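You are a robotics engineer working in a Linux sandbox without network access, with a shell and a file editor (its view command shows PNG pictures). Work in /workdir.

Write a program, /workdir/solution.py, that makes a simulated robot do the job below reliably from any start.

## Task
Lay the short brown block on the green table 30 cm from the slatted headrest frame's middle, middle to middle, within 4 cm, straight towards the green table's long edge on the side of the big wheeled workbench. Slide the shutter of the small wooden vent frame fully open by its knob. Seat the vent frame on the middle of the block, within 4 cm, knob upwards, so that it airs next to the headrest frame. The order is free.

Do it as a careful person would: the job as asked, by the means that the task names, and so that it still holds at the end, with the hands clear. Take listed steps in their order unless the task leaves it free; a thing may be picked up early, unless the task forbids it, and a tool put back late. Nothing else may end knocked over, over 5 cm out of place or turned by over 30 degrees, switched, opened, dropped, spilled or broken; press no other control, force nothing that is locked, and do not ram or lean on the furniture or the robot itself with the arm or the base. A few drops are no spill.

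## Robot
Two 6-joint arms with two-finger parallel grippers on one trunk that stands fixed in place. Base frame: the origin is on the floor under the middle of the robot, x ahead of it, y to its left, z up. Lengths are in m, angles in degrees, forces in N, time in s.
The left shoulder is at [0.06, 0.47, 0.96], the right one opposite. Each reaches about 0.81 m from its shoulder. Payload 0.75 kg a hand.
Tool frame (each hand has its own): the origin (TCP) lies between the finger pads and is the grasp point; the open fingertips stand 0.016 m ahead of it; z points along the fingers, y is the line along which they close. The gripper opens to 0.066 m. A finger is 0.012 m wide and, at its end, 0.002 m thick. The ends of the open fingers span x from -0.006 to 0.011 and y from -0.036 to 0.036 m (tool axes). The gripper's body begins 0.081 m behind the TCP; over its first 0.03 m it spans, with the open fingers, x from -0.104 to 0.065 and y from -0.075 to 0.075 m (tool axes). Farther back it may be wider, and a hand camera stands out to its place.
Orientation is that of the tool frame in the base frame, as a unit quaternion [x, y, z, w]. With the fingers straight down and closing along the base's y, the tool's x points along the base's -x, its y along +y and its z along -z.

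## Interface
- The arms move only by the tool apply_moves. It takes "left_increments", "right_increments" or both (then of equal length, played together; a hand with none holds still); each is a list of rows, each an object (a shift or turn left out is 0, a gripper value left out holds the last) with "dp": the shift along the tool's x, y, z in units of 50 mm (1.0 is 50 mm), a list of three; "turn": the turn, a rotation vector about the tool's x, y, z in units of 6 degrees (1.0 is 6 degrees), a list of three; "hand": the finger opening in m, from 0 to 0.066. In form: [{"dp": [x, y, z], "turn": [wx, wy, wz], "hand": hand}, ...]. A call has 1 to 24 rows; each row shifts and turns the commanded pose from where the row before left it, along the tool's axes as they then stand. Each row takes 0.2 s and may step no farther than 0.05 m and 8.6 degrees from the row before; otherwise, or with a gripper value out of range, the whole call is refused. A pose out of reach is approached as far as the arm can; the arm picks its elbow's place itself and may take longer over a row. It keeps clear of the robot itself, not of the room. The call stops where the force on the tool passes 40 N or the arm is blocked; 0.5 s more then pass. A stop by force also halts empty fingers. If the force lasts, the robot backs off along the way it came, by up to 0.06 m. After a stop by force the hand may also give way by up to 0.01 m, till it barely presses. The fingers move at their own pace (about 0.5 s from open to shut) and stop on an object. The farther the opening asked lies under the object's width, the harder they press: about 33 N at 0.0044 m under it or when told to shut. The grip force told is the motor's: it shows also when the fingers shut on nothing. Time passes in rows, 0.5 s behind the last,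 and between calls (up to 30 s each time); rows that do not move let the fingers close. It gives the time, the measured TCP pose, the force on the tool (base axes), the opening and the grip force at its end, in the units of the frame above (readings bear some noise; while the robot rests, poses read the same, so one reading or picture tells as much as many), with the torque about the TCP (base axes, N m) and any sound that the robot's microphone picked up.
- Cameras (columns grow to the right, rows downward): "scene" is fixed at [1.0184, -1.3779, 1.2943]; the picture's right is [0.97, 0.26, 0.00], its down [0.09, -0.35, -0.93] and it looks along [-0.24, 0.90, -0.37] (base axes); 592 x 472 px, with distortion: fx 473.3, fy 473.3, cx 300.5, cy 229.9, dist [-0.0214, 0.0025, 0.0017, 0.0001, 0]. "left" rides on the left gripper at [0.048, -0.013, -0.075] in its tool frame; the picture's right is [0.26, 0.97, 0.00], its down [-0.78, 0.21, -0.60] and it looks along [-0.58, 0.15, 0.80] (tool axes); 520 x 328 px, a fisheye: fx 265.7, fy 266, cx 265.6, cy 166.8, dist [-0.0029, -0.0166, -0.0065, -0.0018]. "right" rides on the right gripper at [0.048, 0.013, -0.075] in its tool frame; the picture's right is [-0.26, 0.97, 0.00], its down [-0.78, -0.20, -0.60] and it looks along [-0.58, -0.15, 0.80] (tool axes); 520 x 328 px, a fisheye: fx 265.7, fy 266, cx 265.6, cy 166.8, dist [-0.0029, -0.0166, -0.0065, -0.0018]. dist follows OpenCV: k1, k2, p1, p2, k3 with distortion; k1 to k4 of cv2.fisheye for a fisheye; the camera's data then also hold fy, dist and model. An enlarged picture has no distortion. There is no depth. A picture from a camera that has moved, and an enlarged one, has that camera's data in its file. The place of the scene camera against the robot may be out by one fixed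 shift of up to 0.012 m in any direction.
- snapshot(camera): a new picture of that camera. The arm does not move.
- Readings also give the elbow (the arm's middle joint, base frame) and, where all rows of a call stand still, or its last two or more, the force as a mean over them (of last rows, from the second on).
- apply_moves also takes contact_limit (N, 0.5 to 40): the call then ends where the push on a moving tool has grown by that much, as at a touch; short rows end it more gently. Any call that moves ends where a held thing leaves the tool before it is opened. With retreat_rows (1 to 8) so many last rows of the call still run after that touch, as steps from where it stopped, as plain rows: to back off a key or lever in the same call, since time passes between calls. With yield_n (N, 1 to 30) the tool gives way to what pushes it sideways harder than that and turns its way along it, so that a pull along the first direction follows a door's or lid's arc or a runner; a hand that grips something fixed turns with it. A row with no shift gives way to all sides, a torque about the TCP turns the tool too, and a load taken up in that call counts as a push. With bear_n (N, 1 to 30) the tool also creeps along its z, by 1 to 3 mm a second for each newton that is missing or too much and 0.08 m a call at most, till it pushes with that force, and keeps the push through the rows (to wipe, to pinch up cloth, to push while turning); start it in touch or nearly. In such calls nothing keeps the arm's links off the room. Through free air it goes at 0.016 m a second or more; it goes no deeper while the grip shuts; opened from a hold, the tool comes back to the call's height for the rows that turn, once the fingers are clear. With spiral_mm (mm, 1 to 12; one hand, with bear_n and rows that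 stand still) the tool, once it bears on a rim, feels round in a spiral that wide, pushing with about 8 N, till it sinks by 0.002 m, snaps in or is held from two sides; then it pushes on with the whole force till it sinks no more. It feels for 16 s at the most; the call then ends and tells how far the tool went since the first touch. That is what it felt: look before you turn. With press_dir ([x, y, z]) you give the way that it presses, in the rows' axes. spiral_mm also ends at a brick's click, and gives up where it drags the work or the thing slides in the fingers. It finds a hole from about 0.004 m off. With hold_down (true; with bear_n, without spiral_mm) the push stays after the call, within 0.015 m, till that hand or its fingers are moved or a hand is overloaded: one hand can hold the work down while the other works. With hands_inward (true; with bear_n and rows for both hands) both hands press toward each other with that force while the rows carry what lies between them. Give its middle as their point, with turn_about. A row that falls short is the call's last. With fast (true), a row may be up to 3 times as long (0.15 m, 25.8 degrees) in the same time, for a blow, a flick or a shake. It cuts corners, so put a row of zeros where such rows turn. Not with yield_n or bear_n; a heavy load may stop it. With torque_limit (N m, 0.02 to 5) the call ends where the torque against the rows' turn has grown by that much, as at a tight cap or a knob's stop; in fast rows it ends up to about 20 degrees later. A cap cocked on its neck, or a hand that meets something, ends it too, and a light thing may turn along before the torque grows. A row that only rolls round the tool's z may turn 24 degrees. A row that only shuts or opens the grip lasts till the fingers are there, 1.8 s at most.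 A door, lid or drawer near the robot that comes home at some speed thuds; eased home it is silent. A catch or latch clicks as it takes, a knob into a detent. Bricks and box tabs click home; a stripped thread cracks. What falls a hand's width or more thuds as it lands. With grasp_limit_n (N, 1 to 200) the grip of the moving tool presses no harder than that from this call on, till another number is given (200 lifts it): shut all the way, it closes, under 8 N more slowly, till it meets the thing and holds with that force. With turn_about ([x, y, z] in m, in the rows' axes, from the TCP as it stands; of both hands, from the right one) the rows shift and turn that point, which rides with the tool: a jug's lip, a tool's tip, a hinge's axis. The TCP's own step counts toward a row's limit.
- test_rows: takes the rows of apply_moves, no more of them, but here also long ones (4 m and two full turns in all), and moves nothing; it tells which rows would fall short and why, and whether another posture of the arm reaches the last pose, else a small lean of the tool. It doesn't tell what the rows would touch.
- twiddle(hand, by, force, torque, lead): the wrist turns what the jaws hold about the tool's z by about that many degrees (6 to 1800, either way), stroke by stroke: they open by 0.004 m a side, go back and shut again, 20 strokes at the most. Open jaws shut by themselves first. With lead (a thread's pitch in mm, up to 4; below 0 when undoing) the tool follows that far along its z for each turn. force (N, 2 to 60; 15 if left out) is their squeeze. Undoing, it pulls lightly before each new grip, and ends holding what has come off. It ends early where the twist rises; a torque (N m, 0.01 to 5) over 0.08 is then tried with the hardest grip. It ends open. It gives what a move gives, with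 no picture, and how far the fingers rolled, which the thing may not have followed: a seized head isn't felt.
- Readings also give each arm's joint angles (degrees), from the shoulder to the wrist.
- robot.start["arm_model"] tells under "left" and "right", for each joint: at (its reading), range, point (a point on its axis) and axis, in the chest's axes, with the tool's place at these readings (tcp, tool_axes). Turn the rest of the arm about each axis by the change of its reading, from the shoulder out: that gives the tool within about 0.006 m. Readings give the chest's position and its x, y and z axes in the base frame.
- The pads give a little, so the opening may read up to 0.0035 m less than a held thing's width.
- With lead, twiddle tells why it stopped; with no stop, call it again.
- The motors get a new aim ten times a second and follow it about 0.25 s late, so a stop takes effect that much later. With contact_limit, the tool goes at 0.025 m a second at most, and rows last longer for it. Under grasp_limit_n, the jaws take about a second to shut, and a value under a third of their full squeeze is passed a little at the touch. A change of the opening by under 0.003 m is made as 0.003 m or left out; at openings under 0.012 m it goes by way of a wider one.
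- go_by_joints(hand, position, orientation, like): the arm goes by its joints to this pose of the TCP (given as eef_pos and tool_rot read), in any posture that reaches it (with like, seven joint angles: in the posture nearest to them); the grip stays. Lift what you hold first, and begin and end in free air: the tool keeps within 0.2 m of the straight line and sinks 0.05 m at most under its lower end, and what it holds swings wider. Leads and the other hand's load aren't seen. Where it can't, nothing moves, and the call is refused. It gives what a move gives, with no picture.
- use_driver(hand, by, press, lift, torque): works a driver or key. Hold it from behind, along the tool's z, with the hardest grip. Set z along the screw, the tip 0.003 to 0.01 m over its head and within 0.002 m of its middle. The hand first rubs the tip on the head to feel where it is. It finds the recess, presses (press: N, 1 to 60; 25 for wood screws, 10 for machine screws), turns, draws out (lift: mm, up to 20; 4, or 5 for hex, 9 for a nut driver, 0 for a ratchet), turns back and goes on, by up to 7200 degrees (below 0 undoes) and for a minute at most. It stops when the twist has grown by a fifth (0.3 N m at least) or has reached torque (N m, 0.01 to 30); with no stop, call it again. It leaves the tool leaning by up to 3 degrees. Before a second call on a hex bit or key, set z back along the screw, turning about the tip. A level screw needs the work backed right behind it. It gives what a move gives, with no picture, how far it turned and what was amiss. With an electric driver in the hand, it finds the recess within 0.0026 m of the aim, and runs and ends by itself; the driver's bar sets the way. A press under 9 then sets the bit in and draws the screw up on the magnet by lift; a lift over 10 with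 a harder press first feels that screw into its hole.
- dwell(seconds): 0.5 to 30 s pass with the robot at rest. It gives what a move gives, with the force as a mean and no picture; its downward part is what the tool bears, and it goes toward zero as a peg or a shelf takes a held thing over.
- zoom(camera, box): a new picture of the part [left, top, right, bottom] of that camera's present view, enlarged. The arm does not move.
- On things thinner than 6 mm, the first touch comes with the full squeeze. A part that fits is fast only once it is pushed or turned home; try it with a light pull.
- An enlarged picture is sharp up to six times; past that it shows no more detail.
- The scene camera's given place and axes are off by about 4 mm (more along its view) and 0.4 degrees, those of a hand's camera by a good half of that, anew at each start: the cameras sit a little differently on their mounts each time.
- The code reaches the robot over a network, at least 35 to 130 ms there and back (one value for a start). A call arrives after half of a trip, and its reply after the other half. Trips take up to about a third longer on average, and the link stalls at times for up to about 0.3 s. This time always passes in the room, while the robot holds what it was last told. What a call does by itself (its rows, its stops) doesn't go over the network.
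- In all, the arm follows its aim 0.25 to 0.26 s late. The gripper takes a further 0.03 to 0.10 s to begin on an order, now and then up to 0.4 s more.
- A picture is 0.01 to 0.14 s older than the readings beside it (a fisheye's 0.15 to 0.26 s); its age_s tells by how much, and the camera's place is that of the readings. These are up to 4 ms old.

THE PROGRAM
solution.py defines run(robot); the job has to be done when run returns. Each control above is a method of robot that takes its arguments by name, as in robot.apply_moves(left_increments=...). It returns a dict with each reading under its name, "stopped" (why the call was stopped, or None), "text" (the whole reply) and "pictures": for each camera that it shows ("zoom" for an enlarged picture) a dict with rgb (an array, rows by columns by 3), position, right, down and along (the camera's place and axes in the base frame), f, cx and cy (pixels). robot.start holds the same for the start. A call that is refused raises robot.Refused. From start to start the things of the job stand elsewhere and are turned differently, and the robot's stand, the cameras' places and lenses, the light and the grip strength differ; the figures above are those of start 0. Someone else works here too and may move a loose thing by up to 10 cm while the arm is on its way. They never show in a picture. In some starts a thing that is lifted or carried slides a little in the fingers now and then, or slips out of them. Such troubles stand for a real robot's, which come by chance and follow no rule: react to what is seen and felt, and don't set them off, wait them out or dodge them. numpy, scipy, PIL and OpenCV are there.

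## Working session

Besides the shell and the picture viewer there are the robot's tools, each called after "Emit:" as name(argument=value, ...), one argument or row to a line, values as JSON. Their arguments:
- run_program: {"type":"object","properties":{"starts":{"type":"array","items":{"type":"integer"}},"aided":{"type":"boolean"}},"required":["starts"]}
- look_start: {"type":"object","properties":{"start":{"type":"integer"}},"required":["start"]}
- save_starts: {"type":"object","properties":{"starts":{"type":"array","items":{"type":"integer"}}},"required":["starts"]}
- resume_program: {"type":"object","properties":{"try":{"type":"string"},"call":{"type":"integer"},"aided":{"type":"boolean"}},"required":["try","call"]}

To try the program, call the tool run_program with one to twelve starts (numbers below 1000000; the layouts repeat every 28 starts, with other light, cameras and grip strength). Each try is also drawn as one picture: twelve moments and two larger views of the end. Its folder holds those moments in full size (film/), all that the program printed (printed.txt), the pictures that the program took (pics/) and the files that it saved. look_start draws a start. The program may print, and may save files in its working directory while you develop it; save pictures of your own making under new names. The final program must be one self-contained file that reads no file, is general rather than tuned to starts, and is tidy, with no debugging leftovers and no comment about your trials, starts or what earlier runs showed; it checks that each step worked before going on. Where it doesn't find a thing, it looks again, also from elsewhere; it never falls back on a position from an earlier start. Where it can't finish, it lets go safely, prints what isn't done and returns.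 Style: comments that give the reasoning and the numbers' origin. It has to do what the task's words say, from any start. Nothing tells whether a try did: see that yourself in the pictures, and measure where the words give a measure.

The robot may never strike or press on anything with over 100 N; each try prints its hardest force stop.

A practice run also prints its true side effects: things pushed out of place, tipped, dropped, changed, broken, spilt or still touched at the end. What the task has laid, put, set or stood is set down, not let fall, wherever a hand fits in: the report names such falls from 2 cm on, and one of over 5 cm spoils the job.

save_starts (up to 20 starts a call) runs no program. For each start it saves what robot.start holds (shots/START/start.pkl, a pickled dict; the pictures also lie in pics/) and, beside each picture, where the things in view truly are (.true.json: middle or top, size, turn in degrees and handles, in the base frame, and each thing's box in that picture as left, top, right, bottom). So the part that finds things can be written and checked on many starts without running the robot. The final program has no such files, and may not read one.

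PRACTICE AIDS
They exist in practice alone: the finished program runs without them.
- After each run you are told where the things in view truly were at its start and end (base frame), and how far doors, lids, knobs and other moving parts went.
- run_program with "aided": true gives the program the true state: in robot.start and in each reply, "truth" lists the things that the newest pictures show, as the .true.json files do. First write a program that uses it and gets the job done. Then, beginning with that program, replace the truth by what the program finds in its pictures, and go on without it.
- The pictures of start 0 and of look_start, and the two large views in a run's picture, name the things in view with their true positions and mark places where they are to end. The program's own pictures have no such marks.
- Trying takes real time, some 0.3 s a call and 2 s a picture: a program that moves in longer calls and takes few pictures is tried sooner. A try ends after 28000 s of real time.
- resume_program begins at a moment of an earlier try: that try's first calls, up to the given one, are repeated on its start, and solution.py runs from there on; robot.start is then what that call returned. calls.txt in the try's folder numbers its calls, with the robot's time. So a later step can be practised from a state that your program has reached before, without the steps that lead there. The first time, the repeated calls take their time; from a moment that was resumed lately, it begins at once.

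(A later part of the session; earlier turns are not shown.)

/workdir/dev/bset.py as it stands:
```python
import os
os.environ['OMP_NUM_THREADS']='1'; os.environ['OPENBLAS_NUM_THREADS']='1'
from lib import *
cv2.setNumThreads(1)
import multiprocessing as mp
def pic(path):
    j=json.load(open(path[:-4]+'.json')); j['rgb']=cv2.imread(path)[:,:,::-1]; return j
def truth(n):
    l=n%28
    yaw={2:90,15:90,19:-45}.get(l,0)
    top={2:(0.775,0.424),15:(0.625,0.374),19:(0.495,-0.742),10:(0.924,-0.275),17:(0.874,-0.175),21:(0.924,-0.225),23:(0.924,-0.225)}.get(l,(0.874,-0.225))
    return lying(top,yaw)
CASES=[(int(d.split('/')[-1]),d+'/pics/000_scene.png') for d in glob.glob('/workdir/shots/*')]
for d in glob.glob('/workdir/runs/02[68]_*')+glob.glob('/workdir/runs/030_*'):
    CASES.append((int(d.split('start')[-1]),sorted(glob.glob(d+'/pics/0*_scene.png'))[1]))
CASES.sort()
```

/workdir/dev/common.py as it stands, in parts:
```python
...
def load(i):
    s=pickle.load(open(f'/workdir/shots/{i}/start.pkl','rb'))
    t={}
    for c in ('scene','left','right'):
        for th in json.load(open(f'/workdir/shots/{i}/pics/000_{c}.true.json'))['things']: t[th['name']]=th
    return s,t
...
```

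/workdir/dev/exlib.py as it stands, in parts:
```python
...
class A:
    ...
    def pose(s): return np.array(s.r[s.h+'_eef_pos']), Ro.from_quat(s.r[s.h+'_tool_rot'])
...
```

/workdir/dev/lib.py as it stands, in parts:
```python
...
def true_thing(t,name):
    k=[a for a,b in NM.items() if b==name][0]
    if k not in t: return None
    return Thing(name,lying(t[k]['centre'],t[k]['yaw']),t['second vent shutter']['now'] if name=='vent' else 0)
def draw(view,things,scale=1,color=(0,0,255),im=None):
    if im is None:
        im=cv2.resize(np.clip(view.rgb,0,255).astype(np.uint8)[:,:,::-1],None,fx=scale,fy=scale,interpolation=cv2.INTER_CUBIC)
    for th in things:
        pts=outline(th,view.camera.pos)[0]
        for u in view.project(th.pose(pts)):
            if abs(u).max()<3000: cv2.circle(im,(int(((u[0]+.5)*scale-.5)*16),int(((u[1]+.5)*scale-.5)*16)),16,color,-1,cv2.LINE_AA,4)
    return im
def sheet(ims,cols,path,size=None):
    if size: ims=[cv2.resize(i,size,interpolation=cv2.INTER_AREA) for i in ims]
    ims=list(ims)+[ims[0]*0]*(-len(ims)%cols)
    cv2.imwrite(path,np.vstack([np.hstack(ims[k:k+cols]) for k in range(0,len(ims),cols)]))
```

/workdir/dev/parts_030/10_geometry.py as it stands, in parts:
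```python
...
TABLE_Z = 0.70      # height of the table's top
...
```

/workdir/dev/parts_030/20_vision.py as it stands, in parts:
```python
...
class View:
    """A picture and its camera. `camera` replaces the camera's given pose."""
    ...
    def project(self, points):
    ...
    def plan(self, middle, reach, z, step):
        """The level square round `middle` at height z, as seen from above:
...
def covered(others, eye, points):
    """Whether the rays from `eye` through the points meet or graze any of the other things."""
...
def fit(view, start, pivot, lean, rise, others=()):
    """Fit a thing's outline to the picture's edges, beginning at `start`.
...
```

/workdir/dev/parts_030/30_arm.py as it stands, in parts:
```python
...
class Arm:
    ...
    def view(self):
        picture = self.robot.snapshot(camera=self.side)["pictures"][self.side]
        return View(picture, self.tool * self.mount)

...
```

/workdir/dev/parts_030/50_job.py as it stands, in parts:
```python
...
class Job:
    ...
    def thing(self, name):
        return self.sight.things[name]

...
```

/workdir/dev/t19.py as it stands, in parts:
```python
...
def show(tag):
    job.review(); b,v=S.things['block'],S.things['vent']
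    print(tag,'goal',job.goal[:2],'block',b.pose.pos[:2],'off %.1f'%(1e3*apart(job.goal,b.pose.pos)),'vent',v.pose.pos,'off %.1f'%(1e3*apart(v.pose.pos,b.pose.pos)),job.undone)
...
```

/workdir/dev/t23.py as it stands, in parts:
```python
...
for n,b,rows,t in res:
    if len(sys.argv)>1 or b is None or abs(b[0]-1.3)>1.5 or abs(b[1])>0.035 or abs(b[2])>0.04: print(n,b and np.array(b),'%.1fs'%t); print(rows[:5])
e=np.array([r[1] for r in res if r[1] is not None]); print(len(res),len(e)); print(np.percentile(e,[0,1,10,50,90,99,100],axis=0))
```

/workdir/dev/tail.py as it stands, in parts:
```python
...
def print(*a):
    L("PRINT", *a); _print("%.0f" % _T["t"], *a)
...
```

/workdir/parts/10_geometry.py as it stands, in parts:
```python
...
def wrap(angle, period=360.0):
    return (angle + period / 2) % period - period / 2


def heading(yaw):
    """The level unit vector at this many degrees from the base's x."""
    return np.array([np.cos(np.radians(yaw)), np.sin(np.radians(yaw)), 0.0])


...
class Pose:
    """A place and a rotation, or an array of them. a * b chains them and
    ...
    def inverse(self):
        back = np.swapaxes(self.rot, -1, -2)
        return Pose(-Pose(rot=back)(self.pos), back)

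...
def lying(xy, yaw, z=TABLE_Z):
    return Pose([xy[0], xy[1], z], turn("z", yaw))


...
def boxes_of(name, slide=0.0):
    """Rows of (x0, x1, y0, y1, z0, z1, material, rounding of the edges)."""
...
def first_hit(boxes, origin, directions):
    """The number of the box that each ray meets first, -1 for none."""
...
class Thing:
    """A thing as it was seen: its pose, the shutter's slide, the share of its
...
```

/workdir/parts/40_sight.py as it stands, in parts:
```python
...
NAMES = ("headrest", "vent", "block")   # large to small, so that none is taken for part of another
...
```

```bash
cd /workdir; cat > parts/25_scene.py <<'E'


def find_boards(view, middle, others):
    """The frame of the three white boards, with x along them away from the work area's `middle`;
    None if they don't show. Often only their near ends are in view, and from low down their
    flanks all but close the gaps between them."""
    step, half, top, eye = 0.008, 0.48, TABLE_Z + 0.028, view.camera.pos
    points, rgb, clear = view.plan(middle, 0.8 + half, top, step)
    clear &= ~covered(others, eye, points)
    # They give back about twice as much blue as the table does, which is 0.7 in logarithms.
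    # So may the floor, but that is broad: a pale place has to be one of a strip.
    blue = np.log(rgb[..., 2] + 10)
    table = np.median(blue[clear & (np.linalg.norm(points - middle, axis=-1) < 0.35)])
    pale = np.float32(np.tanh((blue - table - 0.3) / 0.12) * clear)
    broad = cv2.morphologyEx(np.uint8(pale > 0), cv2.MORPH_OPEN, np.ones((BR, BR), np.uint8))
    pale[broad > 0] = -1
    yaws, scores = range(0, 360, 5), []
    for yaw in yaws:
        # Their first 0.35 m are sought. Bare table round them proves nothing, but a pale one counts against.
        ends = lying(middle + 0.25 * heading(yaw), yaw)
        local, stencil = ends.inverse(), view.plan(ends.pos, half, top, step)[0]
        near = local(stencil)[..., 0] < 0.35
        white = near & (first_hit(boxes_of("boards"), local(eye), local(stencil) - local(eye)) >= 0)
        rim = near & ~white & (cv2.dilate(np.uint8(white), np.ones((13, 13))) > 0)
        score = (cv2.matchTemplate(pale, np.float32(white / white.sum()), cv2.TM_CCORR)
                 - cv2.matchTemplate(np.maximum(pale, 0), np.float32(RIM * rim / rim.sum()), cv2.TM_CCORR))
        places = points[len(stencil) // 2:, len(stencil) // 2:][:len(score), :len(score)]
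        scores.append(score * ((places - middle) @ heading(yaw) > -0.25))       # else these are the other ends
    score, kind, rough = np.max(scores, 0), np.argmax(scores, 0), []
    for _ in range(12):
        best = np.unravel_index(score.argmax(), score.shape)
        rough.append(Thing("boards", lying(places[best], yaws[kind[best]]), 0.0, score[best]))
        score[np.linalg.norm(places - places[best], axis=-1) < 0.1] = 0
    fits = [fit(view, thing, thing.pose.pos, 0.3, 0.003, others) for thing in rough]
    DBG[:] = [rough, fits]
    best = max(fits, key=lambda thing: thing.support * min(1, thing.shown / 0.15))
    return lying(best.pose.pos, best.pose.yaw) if best.support > 0.5 else None
DBG = []
import os
BR, RIM = int(os.environ.get("BR", 25)), float(os.environ.get("RIM", 1.5))
E
cat >> dev/t23.py <<'E'
rank=[];marg=[]
for n,b,rows,t in res:
    ok=(abs(rows[:,4]-1.2)<2)&(abs(rows[:,6])<0.05)&(abs(rows[:,5])<0.13)
    rank.append(ok.argmax() if ok.any() else 99)
    q=rows[:,7]*np.minimum(1,rows[:,8]/0.15); same=(abs(rows[:,4]-1.2)<3)&(abs(rows[:,6])<0.05)
    marg.append((q[ok].max() if ok.any() else 0,q[~same].max(),n))
print('ranks',np.bincount(rank).nonzero()[0],np.bincount(rank)[np.bincount(rank)>0])
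print('lowest true',[(round(a,2),n) for a,b,n in sorted(marg)[:10]]); print('highest false',[(round(b,2),n) for a,b,n in sorted(marg,key=lambda m:-m[1])[:10]])
E
sed -i 's/abs(b\[1\])>0.035 or abs(b\[2\])>0.04/abs(b[1])>0.12 or abs(b[2])>0.045/' dev/t23.py
cd dev;  python3 t23.py
```

```text
4 None 1.9s
[[ 65.      0.02    0.794   0.     65.      0.02    0.794   0.      0.   ]
 [110.     -0.332   0.754   0.    110.     -0.332   0.754   0.      0.   ]
 [105.     -0.228   0.794   0.    105.     -0.228   0.794   0.      0.   ]
 [ 65.      0.508   0.634   0.     65.      0.508   0.634   0.      0.   ]
 [ 25.      0.428   0.778   0.     25.      0.428   0.778   0.      0.   ]]
7 [-90.725  -0.501  -0.82 ] 2.1s
[[-40.      0.467   0.357   0.011 -40.      0.467   0.357   0.      0.063]
 [-70.      0.523   0.269   0.008 -70.      0.523   0.269   0.      0.04 ]
 [ 20.      0.411   0.085   0.002  20.      0.411   0.085   0.      0.065]
 [-95.     -0.501  -0.827   0.    -90.725  -0.501  -0.82    0.667   0.016]
 [-75.      0.115  -0.835   0.    -75.      0.115  -0.835   0.      0.   ]]
8 [-90.35   -0.784   0.37 ] 1.8s
[[-90.     -0.754   0.274   0.188 -89.707  -0.788   0.281   0.828   0.135]
 [ 90.     -0.754  -0.15    0.184  90.845  -0.783  -0.153   0.944   0.095]
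 [ 90.     -0.754  -0.046   0.174  90.972  -0.783  -0.049   0.923   0.078]
 [-90.     -0.754   0.17    0.171 -89.843  -0.786   0.174   0.66    0.139]
 [ 90.     -0.754   0.058   0.135  91.124  -0.784   0.055   0.88    0.061]]
16 [-90.29   -0.788   0.36 ] 1.9s
[[-90.     -0.762   0.256   0.237 -90.193  -0.79    0.264   0.636   0.176]
 [ 90.     -0.762  -0.096   0.218  90.561  -0.788  -0.098   0.824   0.091]
 [ 90.     -0.762   0.008   0.196  90.782  -0.788   0.007   0.759   0.075]
 [-90.     -0.762   0.152   0.196 -90.36   -0.789   0.157   0.514   0.187]
 [-95.     -0.746   0.36    0.165 -90.29   -0.788   0.36    0.782   0.159]]
19 [-176.852   -0.6      0.362] 1.8s
[[  90.      -0.787    0.145    0.067   91.486   -0.794    0.145    0.583    0.024]
 [  95.      -0.759    0.049    0.048   96.64    -0.765    0.048    0.63     0.018]
 [ -90.      -0.787    0.439    0.043  -91.231   -0.798    0.439    0.929    0.019]
 [ -90.      -0.776    0.337    0.036  -89.945   -0.776    0.337    0.333    0.006]
 [-175.      -0.595    0.36     0.033 -176.852   -0.6      0.362    0.667    0.031]]
20 [ 1.225 -0.026  0.163] 2.0s
[[ 0.    -0.014  0.004  0.753  0.953 -0.02  -0.002  0.782  0.543]
 [ 0.     0.09   0.004  0.601  0.918  0.078  0.     0.704  0.471]
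 [ 0.     0.194  0.004  0.488  0.782  0.182  0.002  0.671  0.365]
 [ 0.    -0.118  0.004  0.409  1.025 -0.118 -0.004  0.683  0.598]
 [ 0.    -0.014  0.164  0.355  1.225 -0.026  0.163  0.81   0.425]]
24 [ 1.174 -0.057  0.053] 1.8s
[[  0.     -0.057   0.067   0.282   1.174  -0.057   0.053   0.829   0.802]
 [ -5.      0.039   0.099   0.055   1.601   0.04    0.057   0.761   0.707]
 [ -5.      0.143   0.099   0.047   1.577   0.144   0.06    0.749   0.602]
 [ -5.      0.247   0.099   0.021   1.534   0.244   0.063   0.737   0.502]
 [-60.     -0.497  -0.725   0.015 -60.917  -0.497  -0.728   0.109   0.031]]
26 [-90.141  -0.815   0.299] 1.7s
[[-30.     -0.971  -0.765   0.211 -31.264  -0.96   -0.769   0.126   0.75 ]
 [ 50.     -0.811   0.563   0.205  54.333  -0.816   0.567   0.119   0.101]
 [-90.     -0.795   0.195   0.204 -89.763  -0.818   0.203   0.739   0.187]
 [-55.     -0.819  -0.421   0.204 -47.616  -0.814  -0.419   0.197   0.73 ]
 [ 40.     -0.595   0.763   0.188  38.438  -0.596   0.767   0.473   0.195]]
316 [-90.275  -0.826   0.322] 1.9s
[[-90.     -0.802   0.218   0.28  -90.109  -0.827   0.227   0.669   0.197]
 [  0.     -0.01   -0.07    0.216  -2.295  -0.015  -0.039   0.406   0.981]
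 [ 90.     -0.802  -0.118   0.214  90.466  -0.826  -0.119   0.855   0.092]
 [ 90.     -0.802  -0.222   0.207  90.399  -0.826  -0.223   0.885   0.11 ]
 [-90.     -0.802   0.114   0.206 -90.16   -0.827   0.124   0.465   0.248]]
322 [-89.38   -0.829  -0.006] 2.6s
[[  -5.      -0.007    0.057    0.34     0.451   -0.006    0.038    0.904    0.835]
 [  -5.       0.097    0.049    0.115    0.486    0.08     0.038    0.813    0.75 ]
 [ -35.      -0.319   -0.735    0.1    -29.562   -0.329   -0.752    0.314    0.283]
 [-115.      -0.007   -0.687    0.09  -114.165   -0.005   -0.682    0.095    0.211]
 [  20.      -0.055   -0.031    0.086   16.411   -0.044   -0.018    0.217    0.88 ]]
327 None 1.9s
[[  70.      -0.912    0.462    0.148   70.      -0.912    0.462    0.       0.053]
 [   0.       0.004   -0.048    0.141   -0.09     0.005   -0.065    0.458    1.   ]
 [  70.      -0.861    0.558    0.132   70.      -0.861    0.558    0.       0.043]
 [  70.      -0.81     0.654    0.131   70.      -0.81     0.654    0.       0.029]
 [-125.      -0.68     0.908    0.119 -125.      -0.68     0.908    0.       0.035]]
339 [1.326 0.205 0.005] 2.0s
[[ 5.    -0.036 -0.015  0.681  1.626 -0.042 -0.002  0.83   0.733]
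 [ 5.     0.116 -0.007  0.575  1.654  0.104  0.002  0.766  0.618]
 [ 0.     0.22   0.009  0.557  1.326  0.205  0.005  0.849  0.516]
 [ 0.     0.324  0.009  0.484  1.374  0.307  0.007  0.829  0.413]
 [ 5.    -0.14  -0.023  0.43   1.629 -0.142 -0.005  0.772  0.785]]
1000 [-89.638  -0.791   0.108] 1.9s
[[  5.      0.01   -0.196   0.316   1.623   0.006  -0.173   0.65    0.976]
 [  0.      0.002  -0.036   0.314   1.491   0.005  -0.047   0.401   0.934]
 [-90.     -0.766   0.004   0.235 -89.597  -0.791   0.009   0.694   0.185]
 [-90.     -0.758  -0.228   0.206 -86.482  -0.794  -0.227   0.404   0.297]
 [-90.     -0.758  -0.116   0.199 -89.876  -0.789  -0.107   0.607   0.209]]
1001 None 1.8s
[[  0.      0.067  -0.064   0.029   0.151   0.065  -0.073   0.464   1.   ]
 [  0.     -0.029   0.608   0.026  -0.696  -0.039   0.603   0.441   0.263]
 [-90.     -0.549  -0.6     0.025 -90.     -0.549  -0.6     0.      0.041]
 [-20.     -0.741  -0.696   0.017 -17.269  -0.743  -0.7     0.175   0.54 ]
 [-55.     -0.693  -0.472   0.015 -54.018  -0.694  -0.473   0.039   0.307]]
1013 [1.365 0.197 0.009] 2.0s
[[ 5.    -0.005 -0.009  0.709  1.359 -0.02   0.004  0.879  0.809]
 [ 5.     0.099 -0.001  0.588  1.4    0.101  0.007  0.801  0.699]
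 [ 0.     0.203  0.015  0.579  1.365  0.197  0.009  0.891  0.602]
 [ 5.     0.339 -0.001  0.578  1.573  0.332  0.012  0.74   0.467]
 [ 5.     0.443  0.007  0.529  1.774  0.441  0.014  0.709  0.359]]
1017 [-92.51   -0.834   0.339] 1.7s
[[  0.     -0.023  -0.127   0.285   1.516  -0.017  -0.091   0.887   0.989]
 [-55.     -0.847  -0.447   0.224 -53.455  -0.857  -0.443   0.155   0.788]
 [-30.     -0.951  -0.687   0.173 -27.187  -0.936  -0.681   0.227   0.793]
 [-35.     -0.887  -0.543   0.165 -42.453  -0.894  -0.551   0.208   0.805]
 [ 35.     -0.623   0.793   0.151  36.239  -0.62    0.789   0.704   0.135]]
1030 [ 0.879  0.033 -0.058] 1.9s
[[   0.       0.041   -0.049    0.069    0.879    0.033   -0.058    0.514    1.   ]
 [ -85.      -1.031   -0.441    0.045  -85.504   -1.032   -0.441    0.003    0.193]
 [-130.      -1.039   -0.769    0.034 -130.      -1.039   -0.769    0.       0.251]
 [ -80.      -1.039   -0.545    0.03   -75.489   -1.033   -0.548    0.267    0.25 ]
 [ -80.      -1.023   -0.649    0.022  -75.079   -1.017   -0.645    0.241    0.287]]
1040 [-0.215  0.004 -0.003] 1.8s
[[  5.      0.004  -0.03    0.299  -0.215   0.004  -0.003   0.975   0.838]
 [-90.     -0.748   0.066   0.226 -89.613  -0.772   0.073   0.561   0.22 ]
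 [ 25.     -0.708   0.562   0.177  25.757  -0.704   0.552   0.144   0.274]
 [-90.     -0.748   0.17    0.165 -89.674  -0.772   0.17    0.747   0.169]
 [  5.      0.012  -0.182   0.163  -0.038   0.006  -0.163   0.626   0.867]]
1041 [-90.622  -0.805   0.167] 1.9s
[[  0.     -0.005  -0.049   0.226   0.856  -0.002  -0.063   0.334   0.941]
 [ 50.     -0.741   0.487   0.219  50.     -0.741   0.487   0.      0.109]
 [ 50.     -0.517   0.495   0.218  48.345  -0.514   0.492   0.046   0.173]
 [ 50.     -0.669   0.575   0.214  48.694  -0.667   0.572   0.078   0.103]
 [-90.     -0.797   0.071   0.173 -90.392  -0.808   0.071   0.757   0.167]]
1054 [-90.007  -0.799   0.117] 1.8s
[[-90.     -0.772   0.016   0.247 -90.106  -0.8     0.023   0.807   0.173]
 [-90.     -0.772  -0.232   0.214 -91.09   -0.795  -0.228   0.592   0.209]
 [-90.     -0.772  -0.088   0.212 -90.124  -0.799  -0.084   0.643   0.189]
 [-90.     -0.772  -0.336   0.204 -92.365  -0.792  -0.333   0.615   0.225]
 [-90.     -0.772   0.12    0.194 -90.007  -0.799   0.117   0.996   0.155]]
1067 [-90.367  -0.807   0.289] 1.8s
[[-90.     -0.788   0.185   0.267 -90.292  -0.808   0.193   0.729   0.187]
 [  5.      0.004  -0.063   0.243   2.345   0.011  -0.027   0.789   0.968]
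 [ 35.     -0.564   0.761   0.2    34.86   -0.567   0.759   0.303   0.154]
 [-90.     -0.788   0.081   0.199 -90.276  -0.809   0.089   0.534   0.223]
 [-90.     -0.788   0.289   0.198 -90.367  -0.807   0.289   0.89    0.157]]
1080 [ 0.07  -0.547 -0.658] 1.9s
[[ 0.    -0.002  0.008  0.739  1.134 -0.01   0.007  0.947  0.787]
 [ 0.     0.102  0.008  0.562  1.105  0.081  0.009  0.889  0.701]
 [ 0.     0.214  0.016  0.548  0.953  0.194  0.011  0.857  0.586]
 [ 0.     0.318  0.016  0.53   0.785  0.298  0.014  0.829  0.483]
 [ 0.     0.422  0.016  0.458  0.588  0.402  0.016  0.788  0.38 ]]
1089 [ 1.887 -0.004 -0.165] 2.0s
[[ 0.    -0.006  0.009  0.61   1.7   -0.01  -0.001  0.776  0.533]
 [ 0.     0.098  0.009  0.533  1.719  0.1    0.002  0.654  0.441]
 [ 0.     0.202  0.009  0.512  1.702  0.203  0.006  0.62   0.355]
 [ 0.     0.306  0.017  0.427  1.663  0.305  0.009  0.579  0.269]
 [90.     0.29   0.601  0.35  90.829  0.321  0.616  0.481  0.345]]
1108 [-90.454  -0.823   0.194] 1.7s
[[ 35.     -0.578   0.776   0.173  33.985  -0.577   0.775   0.02    0.099]
 [125.     -0.61   -0.376   0.152 122.665  -0.61   -0.374   0.165   0.289]
 [175.     -0.578  -0.176   0.145 178.287  -0.618  -0.159   0.584   0.216]
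 [ 35.     -0.49    0.824   0.141  34.481  -0.491   0.826   0.135   0.094]
 [125.     -0.25    0.728   0.128 125.     -0.25    0.728   0.      0.074]]
1110 [-90.338  -0.798   0.12 ] 1.9s
[[   5.      -0.004   -0.04     0.296    0.594   -0.001   -0.009    0.828    0.899]
 [  30.      -0.716    0.52     0.208   30.06    -0.716    0.521    0.068    0.195]
 [  30.      -0.62     0.576    0.178   29.999   -0.62     0.577    0.085    0.173]
 [ -90.      -0.78     0.016    0.165  -90.237   -0.799    0.023    0.706    0.26 ]
 [-150.      -0.38     0.712    0.163 -150.      -0.38     0.712    0.       0.123]]
1114 None 1.8s
[[ 175.      -0.087   -0.505    0.046 -178.216   -0.087   -0.522    0.273    0.335]
 [   0.      -0.439   -0.497    0.018  -11.108   -0.452   -0.516    0.296    0.859]
 [  55.       0.553    0.751    0.      55.       0.553    0.751    0.       0.   ]
 [  55.       0.425    0.775    0.      55.       0.425    0.775    0.       0.   ]
 [ 145.      -0.639    0.695    0.     145.      -0.639    0.695    0.       0.   ]]
184 180
[[-176.852   -0.834   -0.82 ]
 [ -91.1     -0.826   -0.269]
 [   0.053   -0.058   -0.017]
 [   1.108   -0.011    0.005]
 [   1.742    0.017    0.033]
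 [   2.401    0.123    0.361]
 [   2.484    0.205    0.37 ]]
ranks [ 0  1  2  4 99] [161   5   1   1  16]
lowest true [(0, 4), (0, 7), (0, 19), (0, 1114), (0, 327), (0, 1001), (0, 1030), (0, 1108), (0, 16), (0, 8)]
highest false [(np.float64(1.0), 1054), (np.float64(0.97), 1080), (np.float64(0.96), 322), (np.float64(0.96), 310), (np.float64(0.93), 1017), (np.float64(0.92), 1051), (np.float64(0.9), 26), (np.float64(0.89), 1067), (np.float64(0.89), 1082), (np.float64(0.88), 1070)]
```

```bash
cd /workdir/dev; cat > t25.py <<'E'
from bset import *
ims=[]
for n,f in CASES:
    if n in (4,7,8,19,24,327,1001,1030,1114,1108,26,1041): ims.append(cv2.putText(cv2.imread(f),str(n),(5,25),0,0.8,(255,0,255),2))
sheet(ims,4,'few.png',(500,399))
E
python3 t25.py
```

```text
(no output)
```

View /workdir/dev/few.png

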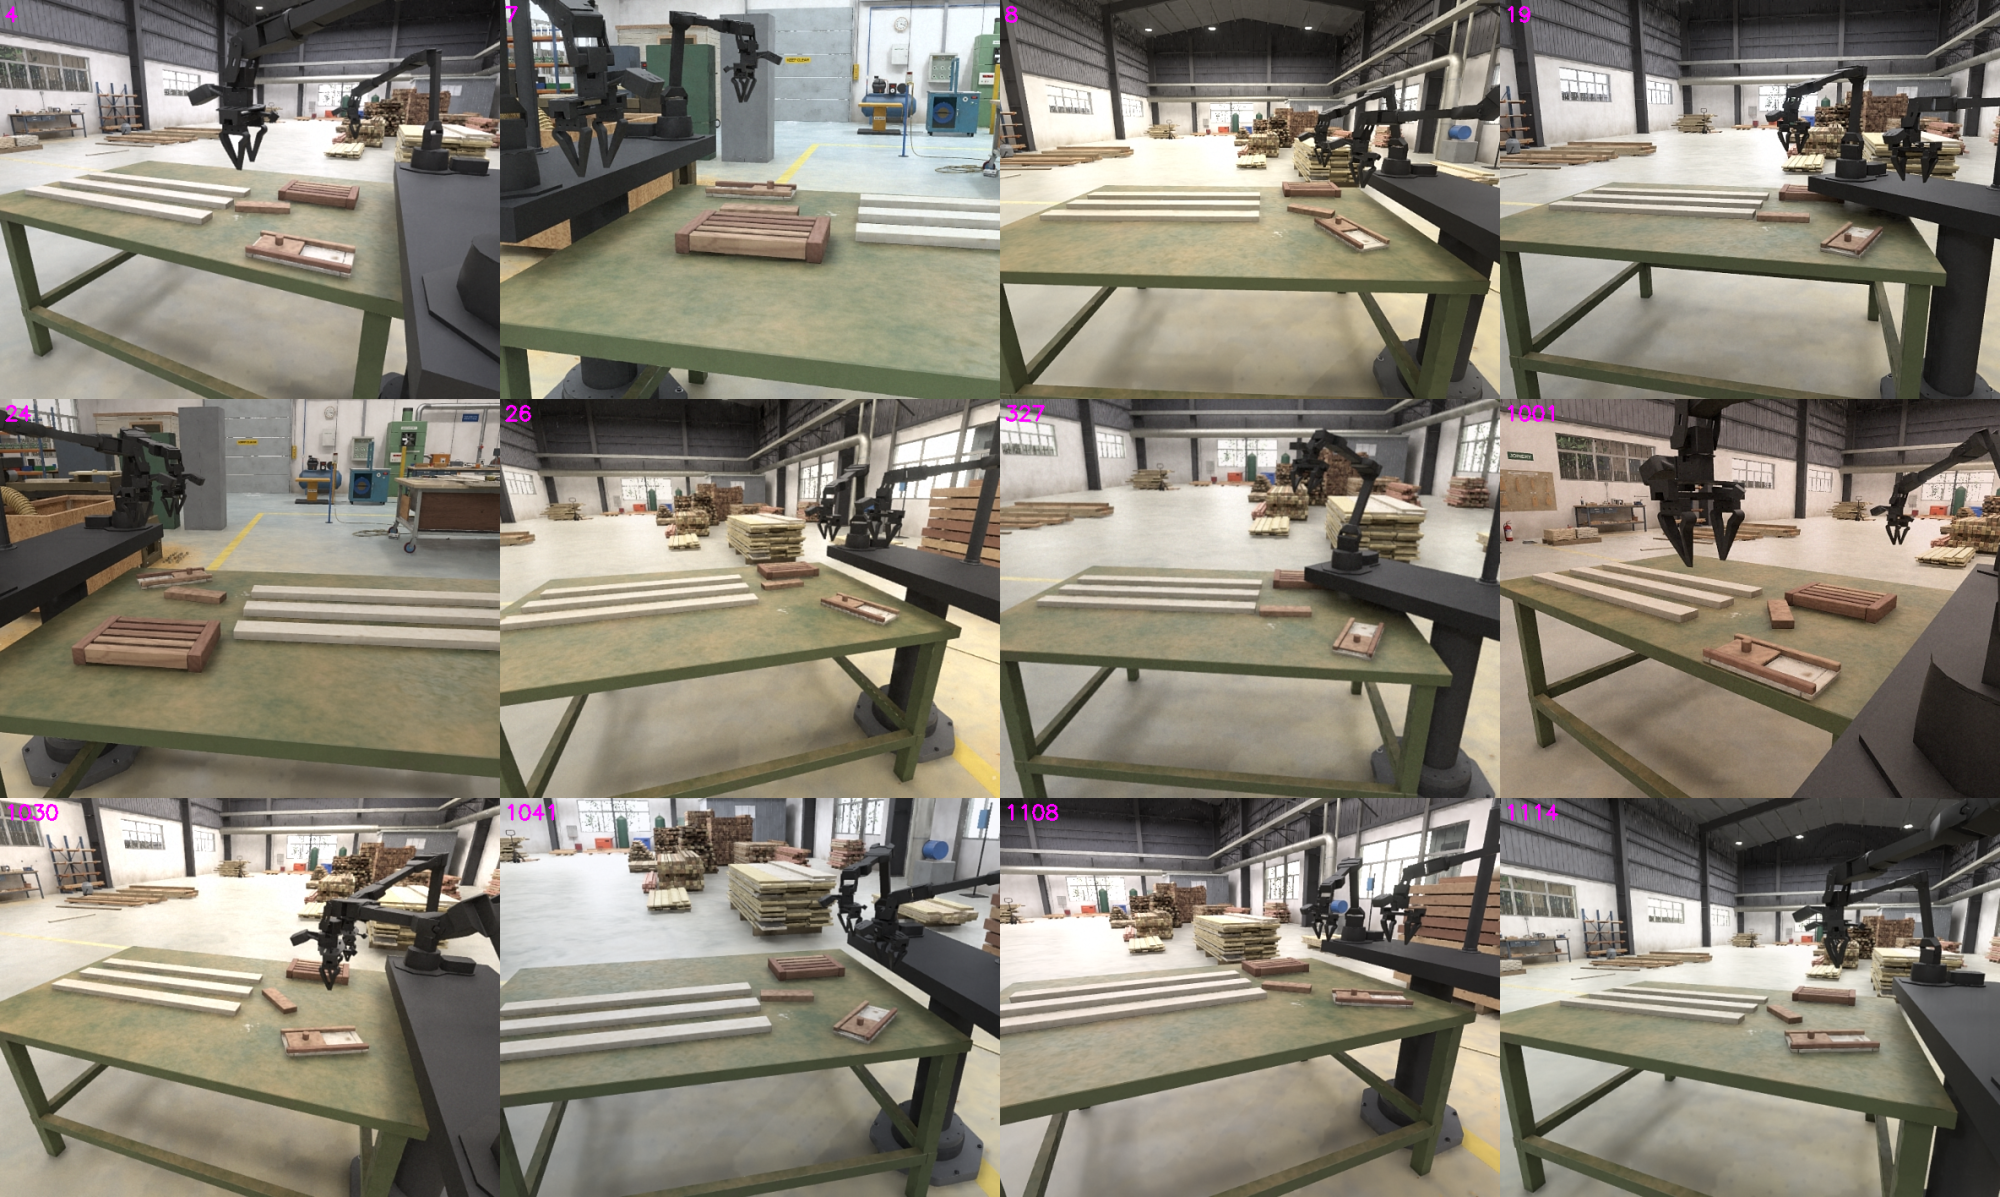

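```bash
cd /workdir; cat > parts/25_scene.py <<'E'


def find_boards(view, middle, others):
    """The frame of the three white boards, with x along them away from the work area's `middle`;
    None if they don't show. Their tops are far bluer than the table. Often only their near ends
    are in view, and from low down their flanks, lit or shaded, all but close the gaps."""
    step, half, top, eye = 0.008, 0.64, TABLE_Z + 0.028, view.camera.pos
    points, rgb, clear = view.plan(middle, 0.7 + half, top, step)
    blue, weight = np.log(rgb[..., 2] + 10), np.float32(clear & ~covered(others, eye, points))
    local_mean = cv2.GaussianBlur(blue * weight, (0, 0), SG) / (cv2.GaussianBlur(weight, (0, 0), SG) + 1e-3)
    pale = np.tanh((blue - local_mean - TH) / 0.2) * weight

    def match(yaw):
        ends = lying(middle + 0.25 * heading(yaw), yaw)
        local, stencil = ends.inverse(), view.plan(ends.pos, half, top, step)[0]
        x, y, _ = np.moveaxis(local(stencil), -1, 0)
        strips = (np.abs(wrap(y, 0.163)) < 0.0375) & (np.abs(y) < 0.24)
        bare = first_hit(boxes_of("boards"), local(eye), local(stencil) - local(eye)) < 0
        # The nearer the ends, the more it counts, and strips that go on before them count against.
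        fade = np.interp(x, (-0.1, -0.099, 0, 0.55), (0, 1, 1, 0)) * (np.abs(y) < 0.29)
        tops, table = fade * strips * (x > 0), fade * bare * np.where(x > 0, 1, BK * strips)
        score = cv2.matchTemplate(pale, np.float32(tops / tops.sum() - table / table.sum()), cv2.TM_CCORR)
        places = points[len(stencil) // 2:, len(stencil) // 2:][:len(score), :len(score)]
        score[(places - middle) @ heading(yaw) < -0.1] = 0      # these would be the other ends
        return float(score.max()), yaw, tuple(places[np.unravel_index(score.argmax(), score.shape)])

    all_ = list(map(match, np.arange(0, 360, 6)))
    score, yaw, ends = max(all_)
    score, yaw, ends = max(map(match, yaw + np.arange(-4, 4.1, 0.5)))
    DBG[:] = [score, max(s for s, y, e in all_ if abs(wrap(y - yaw)) > 25)]
    return lying(ends, yaw) if score > 0.15 else None
DBG = []
import os
SG, TH, BK = (float(os.environ.get(k, d)) for k, d in (("SG", 10), ("TH", 0), ("BK", 2)))
E
cat > dev/t23.py <<'E'
from bset import *
Y={0:.017,1:.137,2:.189,3:-.031,4:.137,5:.129,6:-.103,7:.201,8:-.079,9:-.079,10:.091,11:.101,12:.129,13:-.043,14:.081,15:.111,16:-.075,17:.055,18:.165,19:-.09,20:.201,21:.177,22:-.031,23:.113,24:.057,25:-.103,26:-.055,27:-.095}
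BARE=os.environ.get('BARE')
def one(c):
    n,f=c; v=View(pic(f)); t0=time.process_time()
    t=load(n if os.path.exists('/workdir/shots/%d'%n) else n%28)[1]
    things=[x for x in (true_thing(t,k) for k in NAMES) if x and not BARE]
    mid=np.mean([x.pose.pos for x in things],0) if things else WORK_AREA
    b=find_boards(v,mid,[Thing('chest',Pose())]+things); T=truth(n)*Pose([-0.13,Y[n%28],0])
    return [n,*([999,9,9] if b is None else [wrap(b.yaw-T.yaw),*T.inverse()(b.pos)[:2]]),*DBG,time.process_time()-t0,*([0,0,0] if b is None else [*b.pos[:2],b.yaw])]
cs=[c for c in CASES if len(sys.argv)<2 or str(c[0]) in sys.argv[1:]]
with mp.Pool(2) as P: R=np.array(P.map(one,cs))
pickle.dump(R,open('t23.pkl','wb'))
for l in range(28):
    k=R[:,0]%28==l
    if k.any(): R[k,2:4]-=np.median(R[k,2:4],0)
for r in R:
    if abs(r[1]-1.2)>1.8 or abs(r[2])>0.035 or abs(r[3])>0.035 or r[5]>0.8*r[4]: print(int(r[0]),int(r[0])%28,r[1:7])
print(np.percentile(np.c_[R[:,1:7],R[:,5]/R[:,4]],[0,1,10,50,90,99,100],axis=0))
E
cd dev;  python3 t23.py;  TH=0.1 python3 t23.py
```

```text
4 4 [-0.5    0.048 -0.016  1.117  0.418  1.636]
19 19 [ 2.5   -0.052 -0.017  0.861  0.605  1.62 ]
24 24 [ 1.    -0.008  0.048  1.274  0.422  1.586]
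26 26 [ 1.     0.    -0.04   1.139  0.627  1.609]
311 3 [ 2.5    0.    -0.032  1.088  0.913  1.779]
316 8 [ 2.5   -0.004 -0.048  1.264  0.539  1.777]
327 19 [-1.    -0.007  0.006  1.05   0.442  1.917]
332 24 [ 0.    -0.048  0.024  1.267  0.63   2.087]
1008 0 [0.5   0.04  0.    1.302 0.507 2.228]
1014 6 [ 2.    -0.024 -0.04   1.197  0.613  2.307]
1017 9 [ 0.    -0.004 -0.088  0.897  0.615  2.288]
1030 22 [-0.5    0.04   0.     1.198  0.444  1.763]
1051 15 [2.5   0.088 0.024 1.454 0.538 2.753]
1066 2 [1.5   0.04  0.    1.602 0.54  2.5  ]
1076 12 [ 0.5   -0.036  0.     1.487  0.542  2.822]
[[-1.    -0.052 -0.088  0.75   0.385  1.552  0.287]
 [-0.5   -0.038 -0.041  0.846  0.398  1.579  0.299]
 [ 0.    -0.016 -0.016  1.073  0.435  1.64   0.337]
 [ 1.     0.     0.     1.357  0.538  1.862  0.403]
 [ 2.     0.016  0.017  1.47   0.688  2.309  0.549]
 [ 2.5    0.041  0.032  1.548  0.837  2.826  0.703]
 [ 2.5    0.088  0.048  1.676  0.913  2.946  0.839]]
4 4 [ 1.5    0.04  -0.024  1.252  0.456  1.763]
19 19 [ 2.5   -0.051 -0.017  0.951  0.517  1.639]
24 24 [ 1.    -0.008  0.048  1.341  0.439  1.772]
26 26 [ 1.5    0.    -0.04   1.247  0.628  1.774]
316 8 [ 2.5   -0.004 -0.044  1.41   0.541  1.682]
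332 24 [ 0.    -0.048  0.024  1.314  0.51   1.621]
1008 0 [0.5   0.04  0.    1.472 0.54  1.63 ]
1014 6 [ 2.    -0.024 -0.04   1.259  0.574  1.639]
1017 9 [ 0.    -0.004 -0.088  0.912  0.625  1.738]
1023 15 [ 0.    -0.036  0.     1.317  0.785  1.695]
1051 15 [1.5   0.052 0.024 1.507 0.555 1.688]
1066 2 [1.5   0.04  0.    1.67  0.536 1.647]
1075 11 [ 1.    -0.04   0.008  1.485  0.559  1.661]
1076 12 [ 0.5   -0.036  0.     1.601  0.548  1.632]
[[-0.5   -0.051 -0.088  0.832  0.416  1.517  0.27 ]
 [-0.5   -0.041 -0.041  0.905  0.421  1.569  0.281]
 [ 0.    -0.016 -0.016  1.189  0.456  1.621  0.304]
 [ 1.     0.     0.     1.466  0.539  1.693  0.376]
 [ 2.     0.016  0.017  1.599  0.653  1.943  0.517]
 [ 2.5    0.04   0.032  1.666  0.806  2.379  0.686]
 [ 2.5    0.052  0.048  1.736  0.854  2.514  0.757]]
```

```bash
cd /workdir/dev; cat > t26.py <<'E'
from bset import *
R=pickle.load(open('t23.pkl','rb')); F=dict(CASES); ims=[]
for r in R:
    n=int(r[0])
    if n in (4,19,24,26,316,332,1014,1017,1051,343,328,1104):
        v=View(pic(F[n])); th=Thing('boards',lying(r[7:9],r[9])); im=draw(v,[th],2)
        c=np.clip(v.project(th.pose([0.1,0,0]))*2,(300,200),np.array(im.shape[1::-1])-(300,200)).astype(int)
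        ims.append(cv2.putText(im[c[1]-200:c[1]+200,c[0]-300:c[0]+300].copy(),str(n),(5,25),0,0.8,(255,0,255),2))
sheet(ims,3,'few.png')
E
python3 t26.py; BARE=1 TH=0.1 python3 t23.py
```

```text
4 4 [ 0.5    0.04  -0.024  1.184  0.459  1.474]
19 19 [ 4.    -0.028 -0.028  0.977  0.514  1.497]
24 24 [0.    0.    0.056 1.358 0.539 1.475]
26 26 [ 2.5    0.    -0.04   1.136  0.533  1.483]
316 8 [ 1.5   -0.004 -0.04   1.334  0.454  1.509]
328 20 [-1.    -0.016  0.032  0.926  0.576  1.508]
332 24 [ 0.    -0.048  0.024  1.492  0.685  1.466]
1008 0 [1.    0.04  0.    1.478 0.589 1.454]
1014 6 [ 2.5   -0.032 -0.04   1.407  0.654  1.483]
1017 9 [-2.     0.    -0.08   0.86   0.545  1.458]
1023 15 [ 0.    -0.044  0.     1.53   0.787  1.442]
1051 15 [2.5   0.068 0.016 1.512 0.547 1.449]
1066 2 [1.    0.04  0.    1.661 0.473 1.423]
1075 11 [ 0.    -0.052  0.012  1.644  0.759  1.426]
1076 12 [ 0.5   -0.036  0.     1.634  0.557  1.393]
[[-2.    -0.052 -0.08   0.85   0.41   1.346  0.273]
 [-0.585 -0.045 -0.04   0.915  0.422  1.368  0.283]
 [ 0.    -0.019 -0.016  1.178  0.46   1.405  0.319]
 [ 1.     0.     0.     1.518  0.563  1.474  0.379]
 [ 2.     0.02   0.016  1.633  0.714  1.56   0.514]
 [ 2.585  0.04   0.032  1.688  0.813  1.67   0.636]
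 [ 4.     0.068  0.056  1.717  0.879  1.805  0.73 ]]
```

View /workdir/dev/few.png

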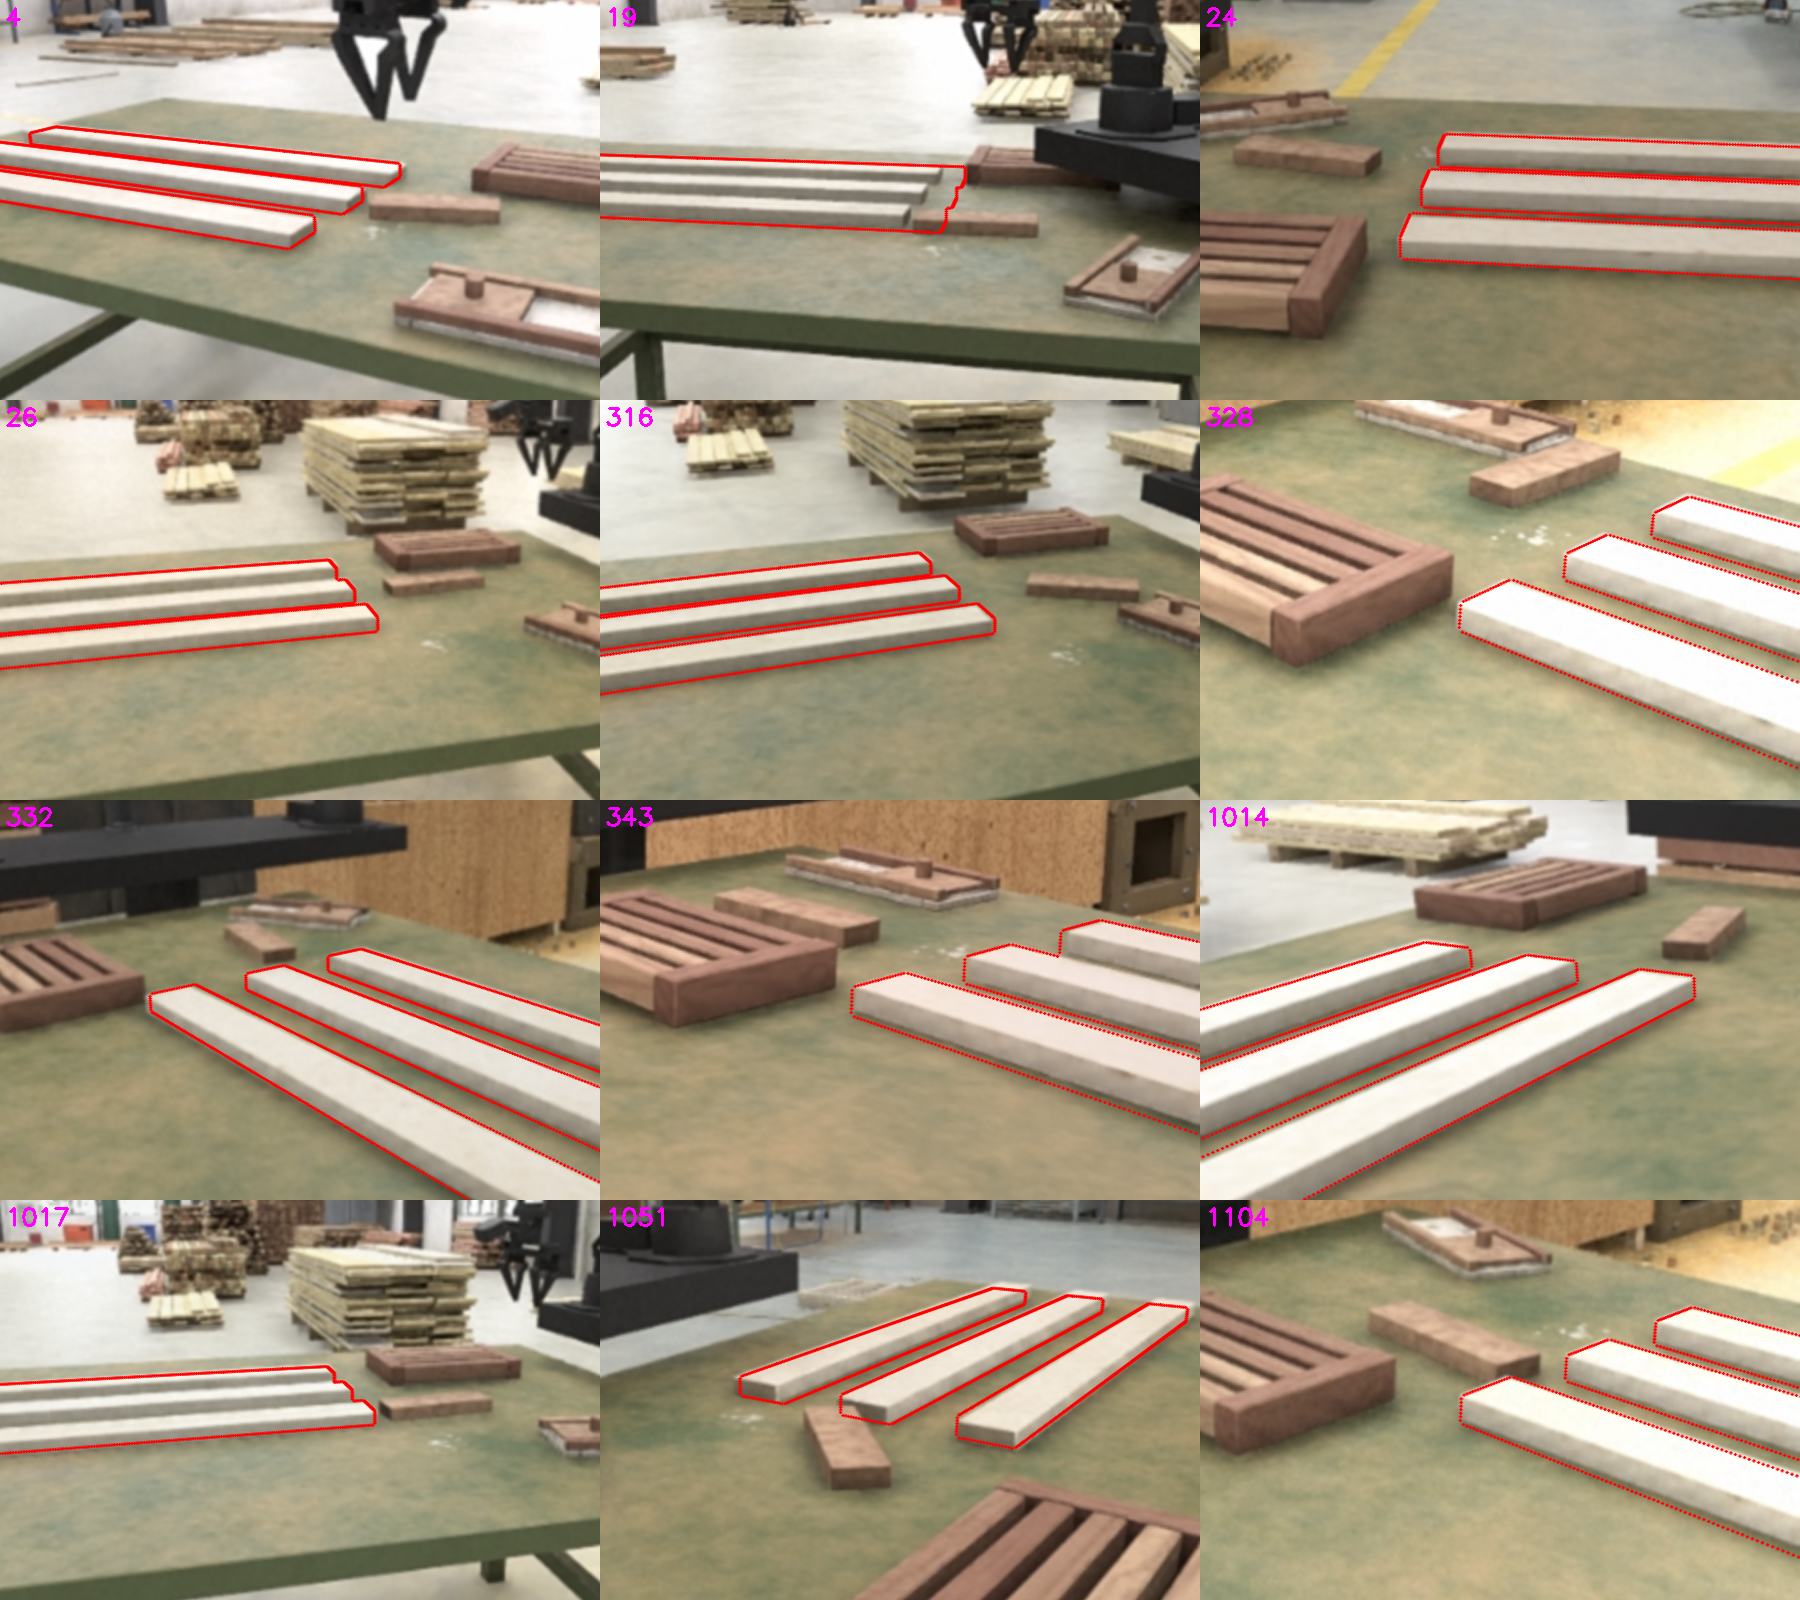

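```bash
cd /workdir; python3 - <<'E'
p='parts/25_scene.py'; s=open(p).read()
s=s.replace('''np.float32(clear & ~covered(others, eye, points))''','np.float32(clear)')
s=s.replace('''    pale = np.tanh((blue - local_mean - TH) / 0.2) * weight
''','''    pale = np.tanh((blue - local_mean - TH) / 0.2) * weight
    pale[covered(others, eye, points)] = CV
''')
s=s.replace('SG, TH, BK =','SG, TH, BK, CV =').replace('("TH", 0), ("BK", 2))','("TH", 0.1), ("BK", 2), ("CV", -0.5))')
open(p,'w').write(s)
E
cd dev; sed -i "s/\[Thing('chest',Pose())\]+things/things/" t23.py; python3 t23.py; CV=-1 python3 t23.py
```

```text
4 4 [-0.5    0.048 -0.016  1.186  0.455  1.616]
16 16 [ 0.    -0.04   0.004  0.944  0.667  1.637]
19 19 [ 2.5   -0.048 -0.017  0.948  0.517  1.52 ]
23 23 [2.    0.035 0.    1.512 0.495 1.59 ]
24 24 [0.    0.    0.048 1.334 0.457 1.579]
26 26 [ 2.     0.    -0.04   1.082  0.592  1.588]
316 8 [ 2.5   -0.004 -0.044  1.277  0.538  1.598]
332 24 [ 0.    -0.04   0.024  1.362  0.549  1.452]
1008 0 [0.5   0.048 0.    1.476 0.536 1.505]
1014 6 [ 2.    -0.024 -0.04   1.321  0.593  1.579]
1017 9 [ 0.    -0.008 -0.088  0.802  0.601  1.57 ]
1051 15 [1.5   0.052 0.024 1.521 0.561 1.59 ]
1066 2 [1.5   0.04  0.    1.672 0.536 1.617]
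1076 12 [ 0.5   -0.036  0.     1.594  0.546  1.66 ]
[[-0.5   -0.048 -0.088  0.802  0.417  1.445  0.284]
 [-0.5   -0.04  -0.041  0.853  0.422  1.455  0.286]
 [ 0.    -0.019 -0.016  1.175  0.457  1.508  0.309]
 [ 1.     0.     0.     1.48   0.541  1.609  0.378]
 [ 2.     0.016  0.017  1.597  0.657  1.896  0.515]
 [ 2.5    0.048  0.032  1.655  0.811  2.215  0.707]
 [ 2.5    0.052  0.048  1.736  0.853  2.398  0.75 ]]
4 4 [-0.5    0.048 -0.016  1.203  0.465  2.153]
8 8 [ 0.    -0.104  0.028  1.065  0.612  1.827]
16 16 [ 0.    -0.048  0.004  1.186  0.719  1.973]
19 19 [ 0.    -0.042 -0.011  0.973  0.56   1.822]
23 23 [2.    0.035 0.    1.514 0.557 1.82 ]
24 24 [0.    0.    0.048 1.395 0.597 1.779]
26 26 [ 2.     0.    -0.04   1.129  0.624  2.014]
316 8 [ 2.5    0.    -0.044  1.299  0.538  1.672]
332 24 [ 0.    -0.04   0.024  1.46   0.608  2.033]
343 7 [ 3.5   -0.064 -0.024  0.929  0.729  1.65 ]
1008 0 [0.5   0.048 0.    1.494 0.584 1.754]
1014 6 [ 2.    -0.032 -0.04   1.438  0.752  1.654]
1017 9 [ 0.    -0.008 -0.088  0.941  0.691  1.614]
1051 15 [1.5   0.052 0.024 1.532 0.564 1.722]
1054 18 [ 0.    -0.064 -0.008  1.126  0.547  1.684]
1066 2 [1.5   0.04  0.    1.674 0.57  1.581]
[[-0.5   -0.104 -0.088  0.929  0.433  1.483  0.283]
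 [-0.5   -0.064 -0.041  0.953  0.447  1.518  0.294]
 [ 0.    -0.016 -0.016  1.212  0.489  1.572  0.321]
 [ 1.     0.     0.     1.535  0.582  1.661  0.386]
 [ 2.     0.016  0.017  1.633  0.729  1.985  0.532]
 [ 2.5    0.048  0.032  1.692  0.826  2.182  0.716]
 [ 3.5    0.052  0.048  1.736  0.963  2.318  0.784]]
```

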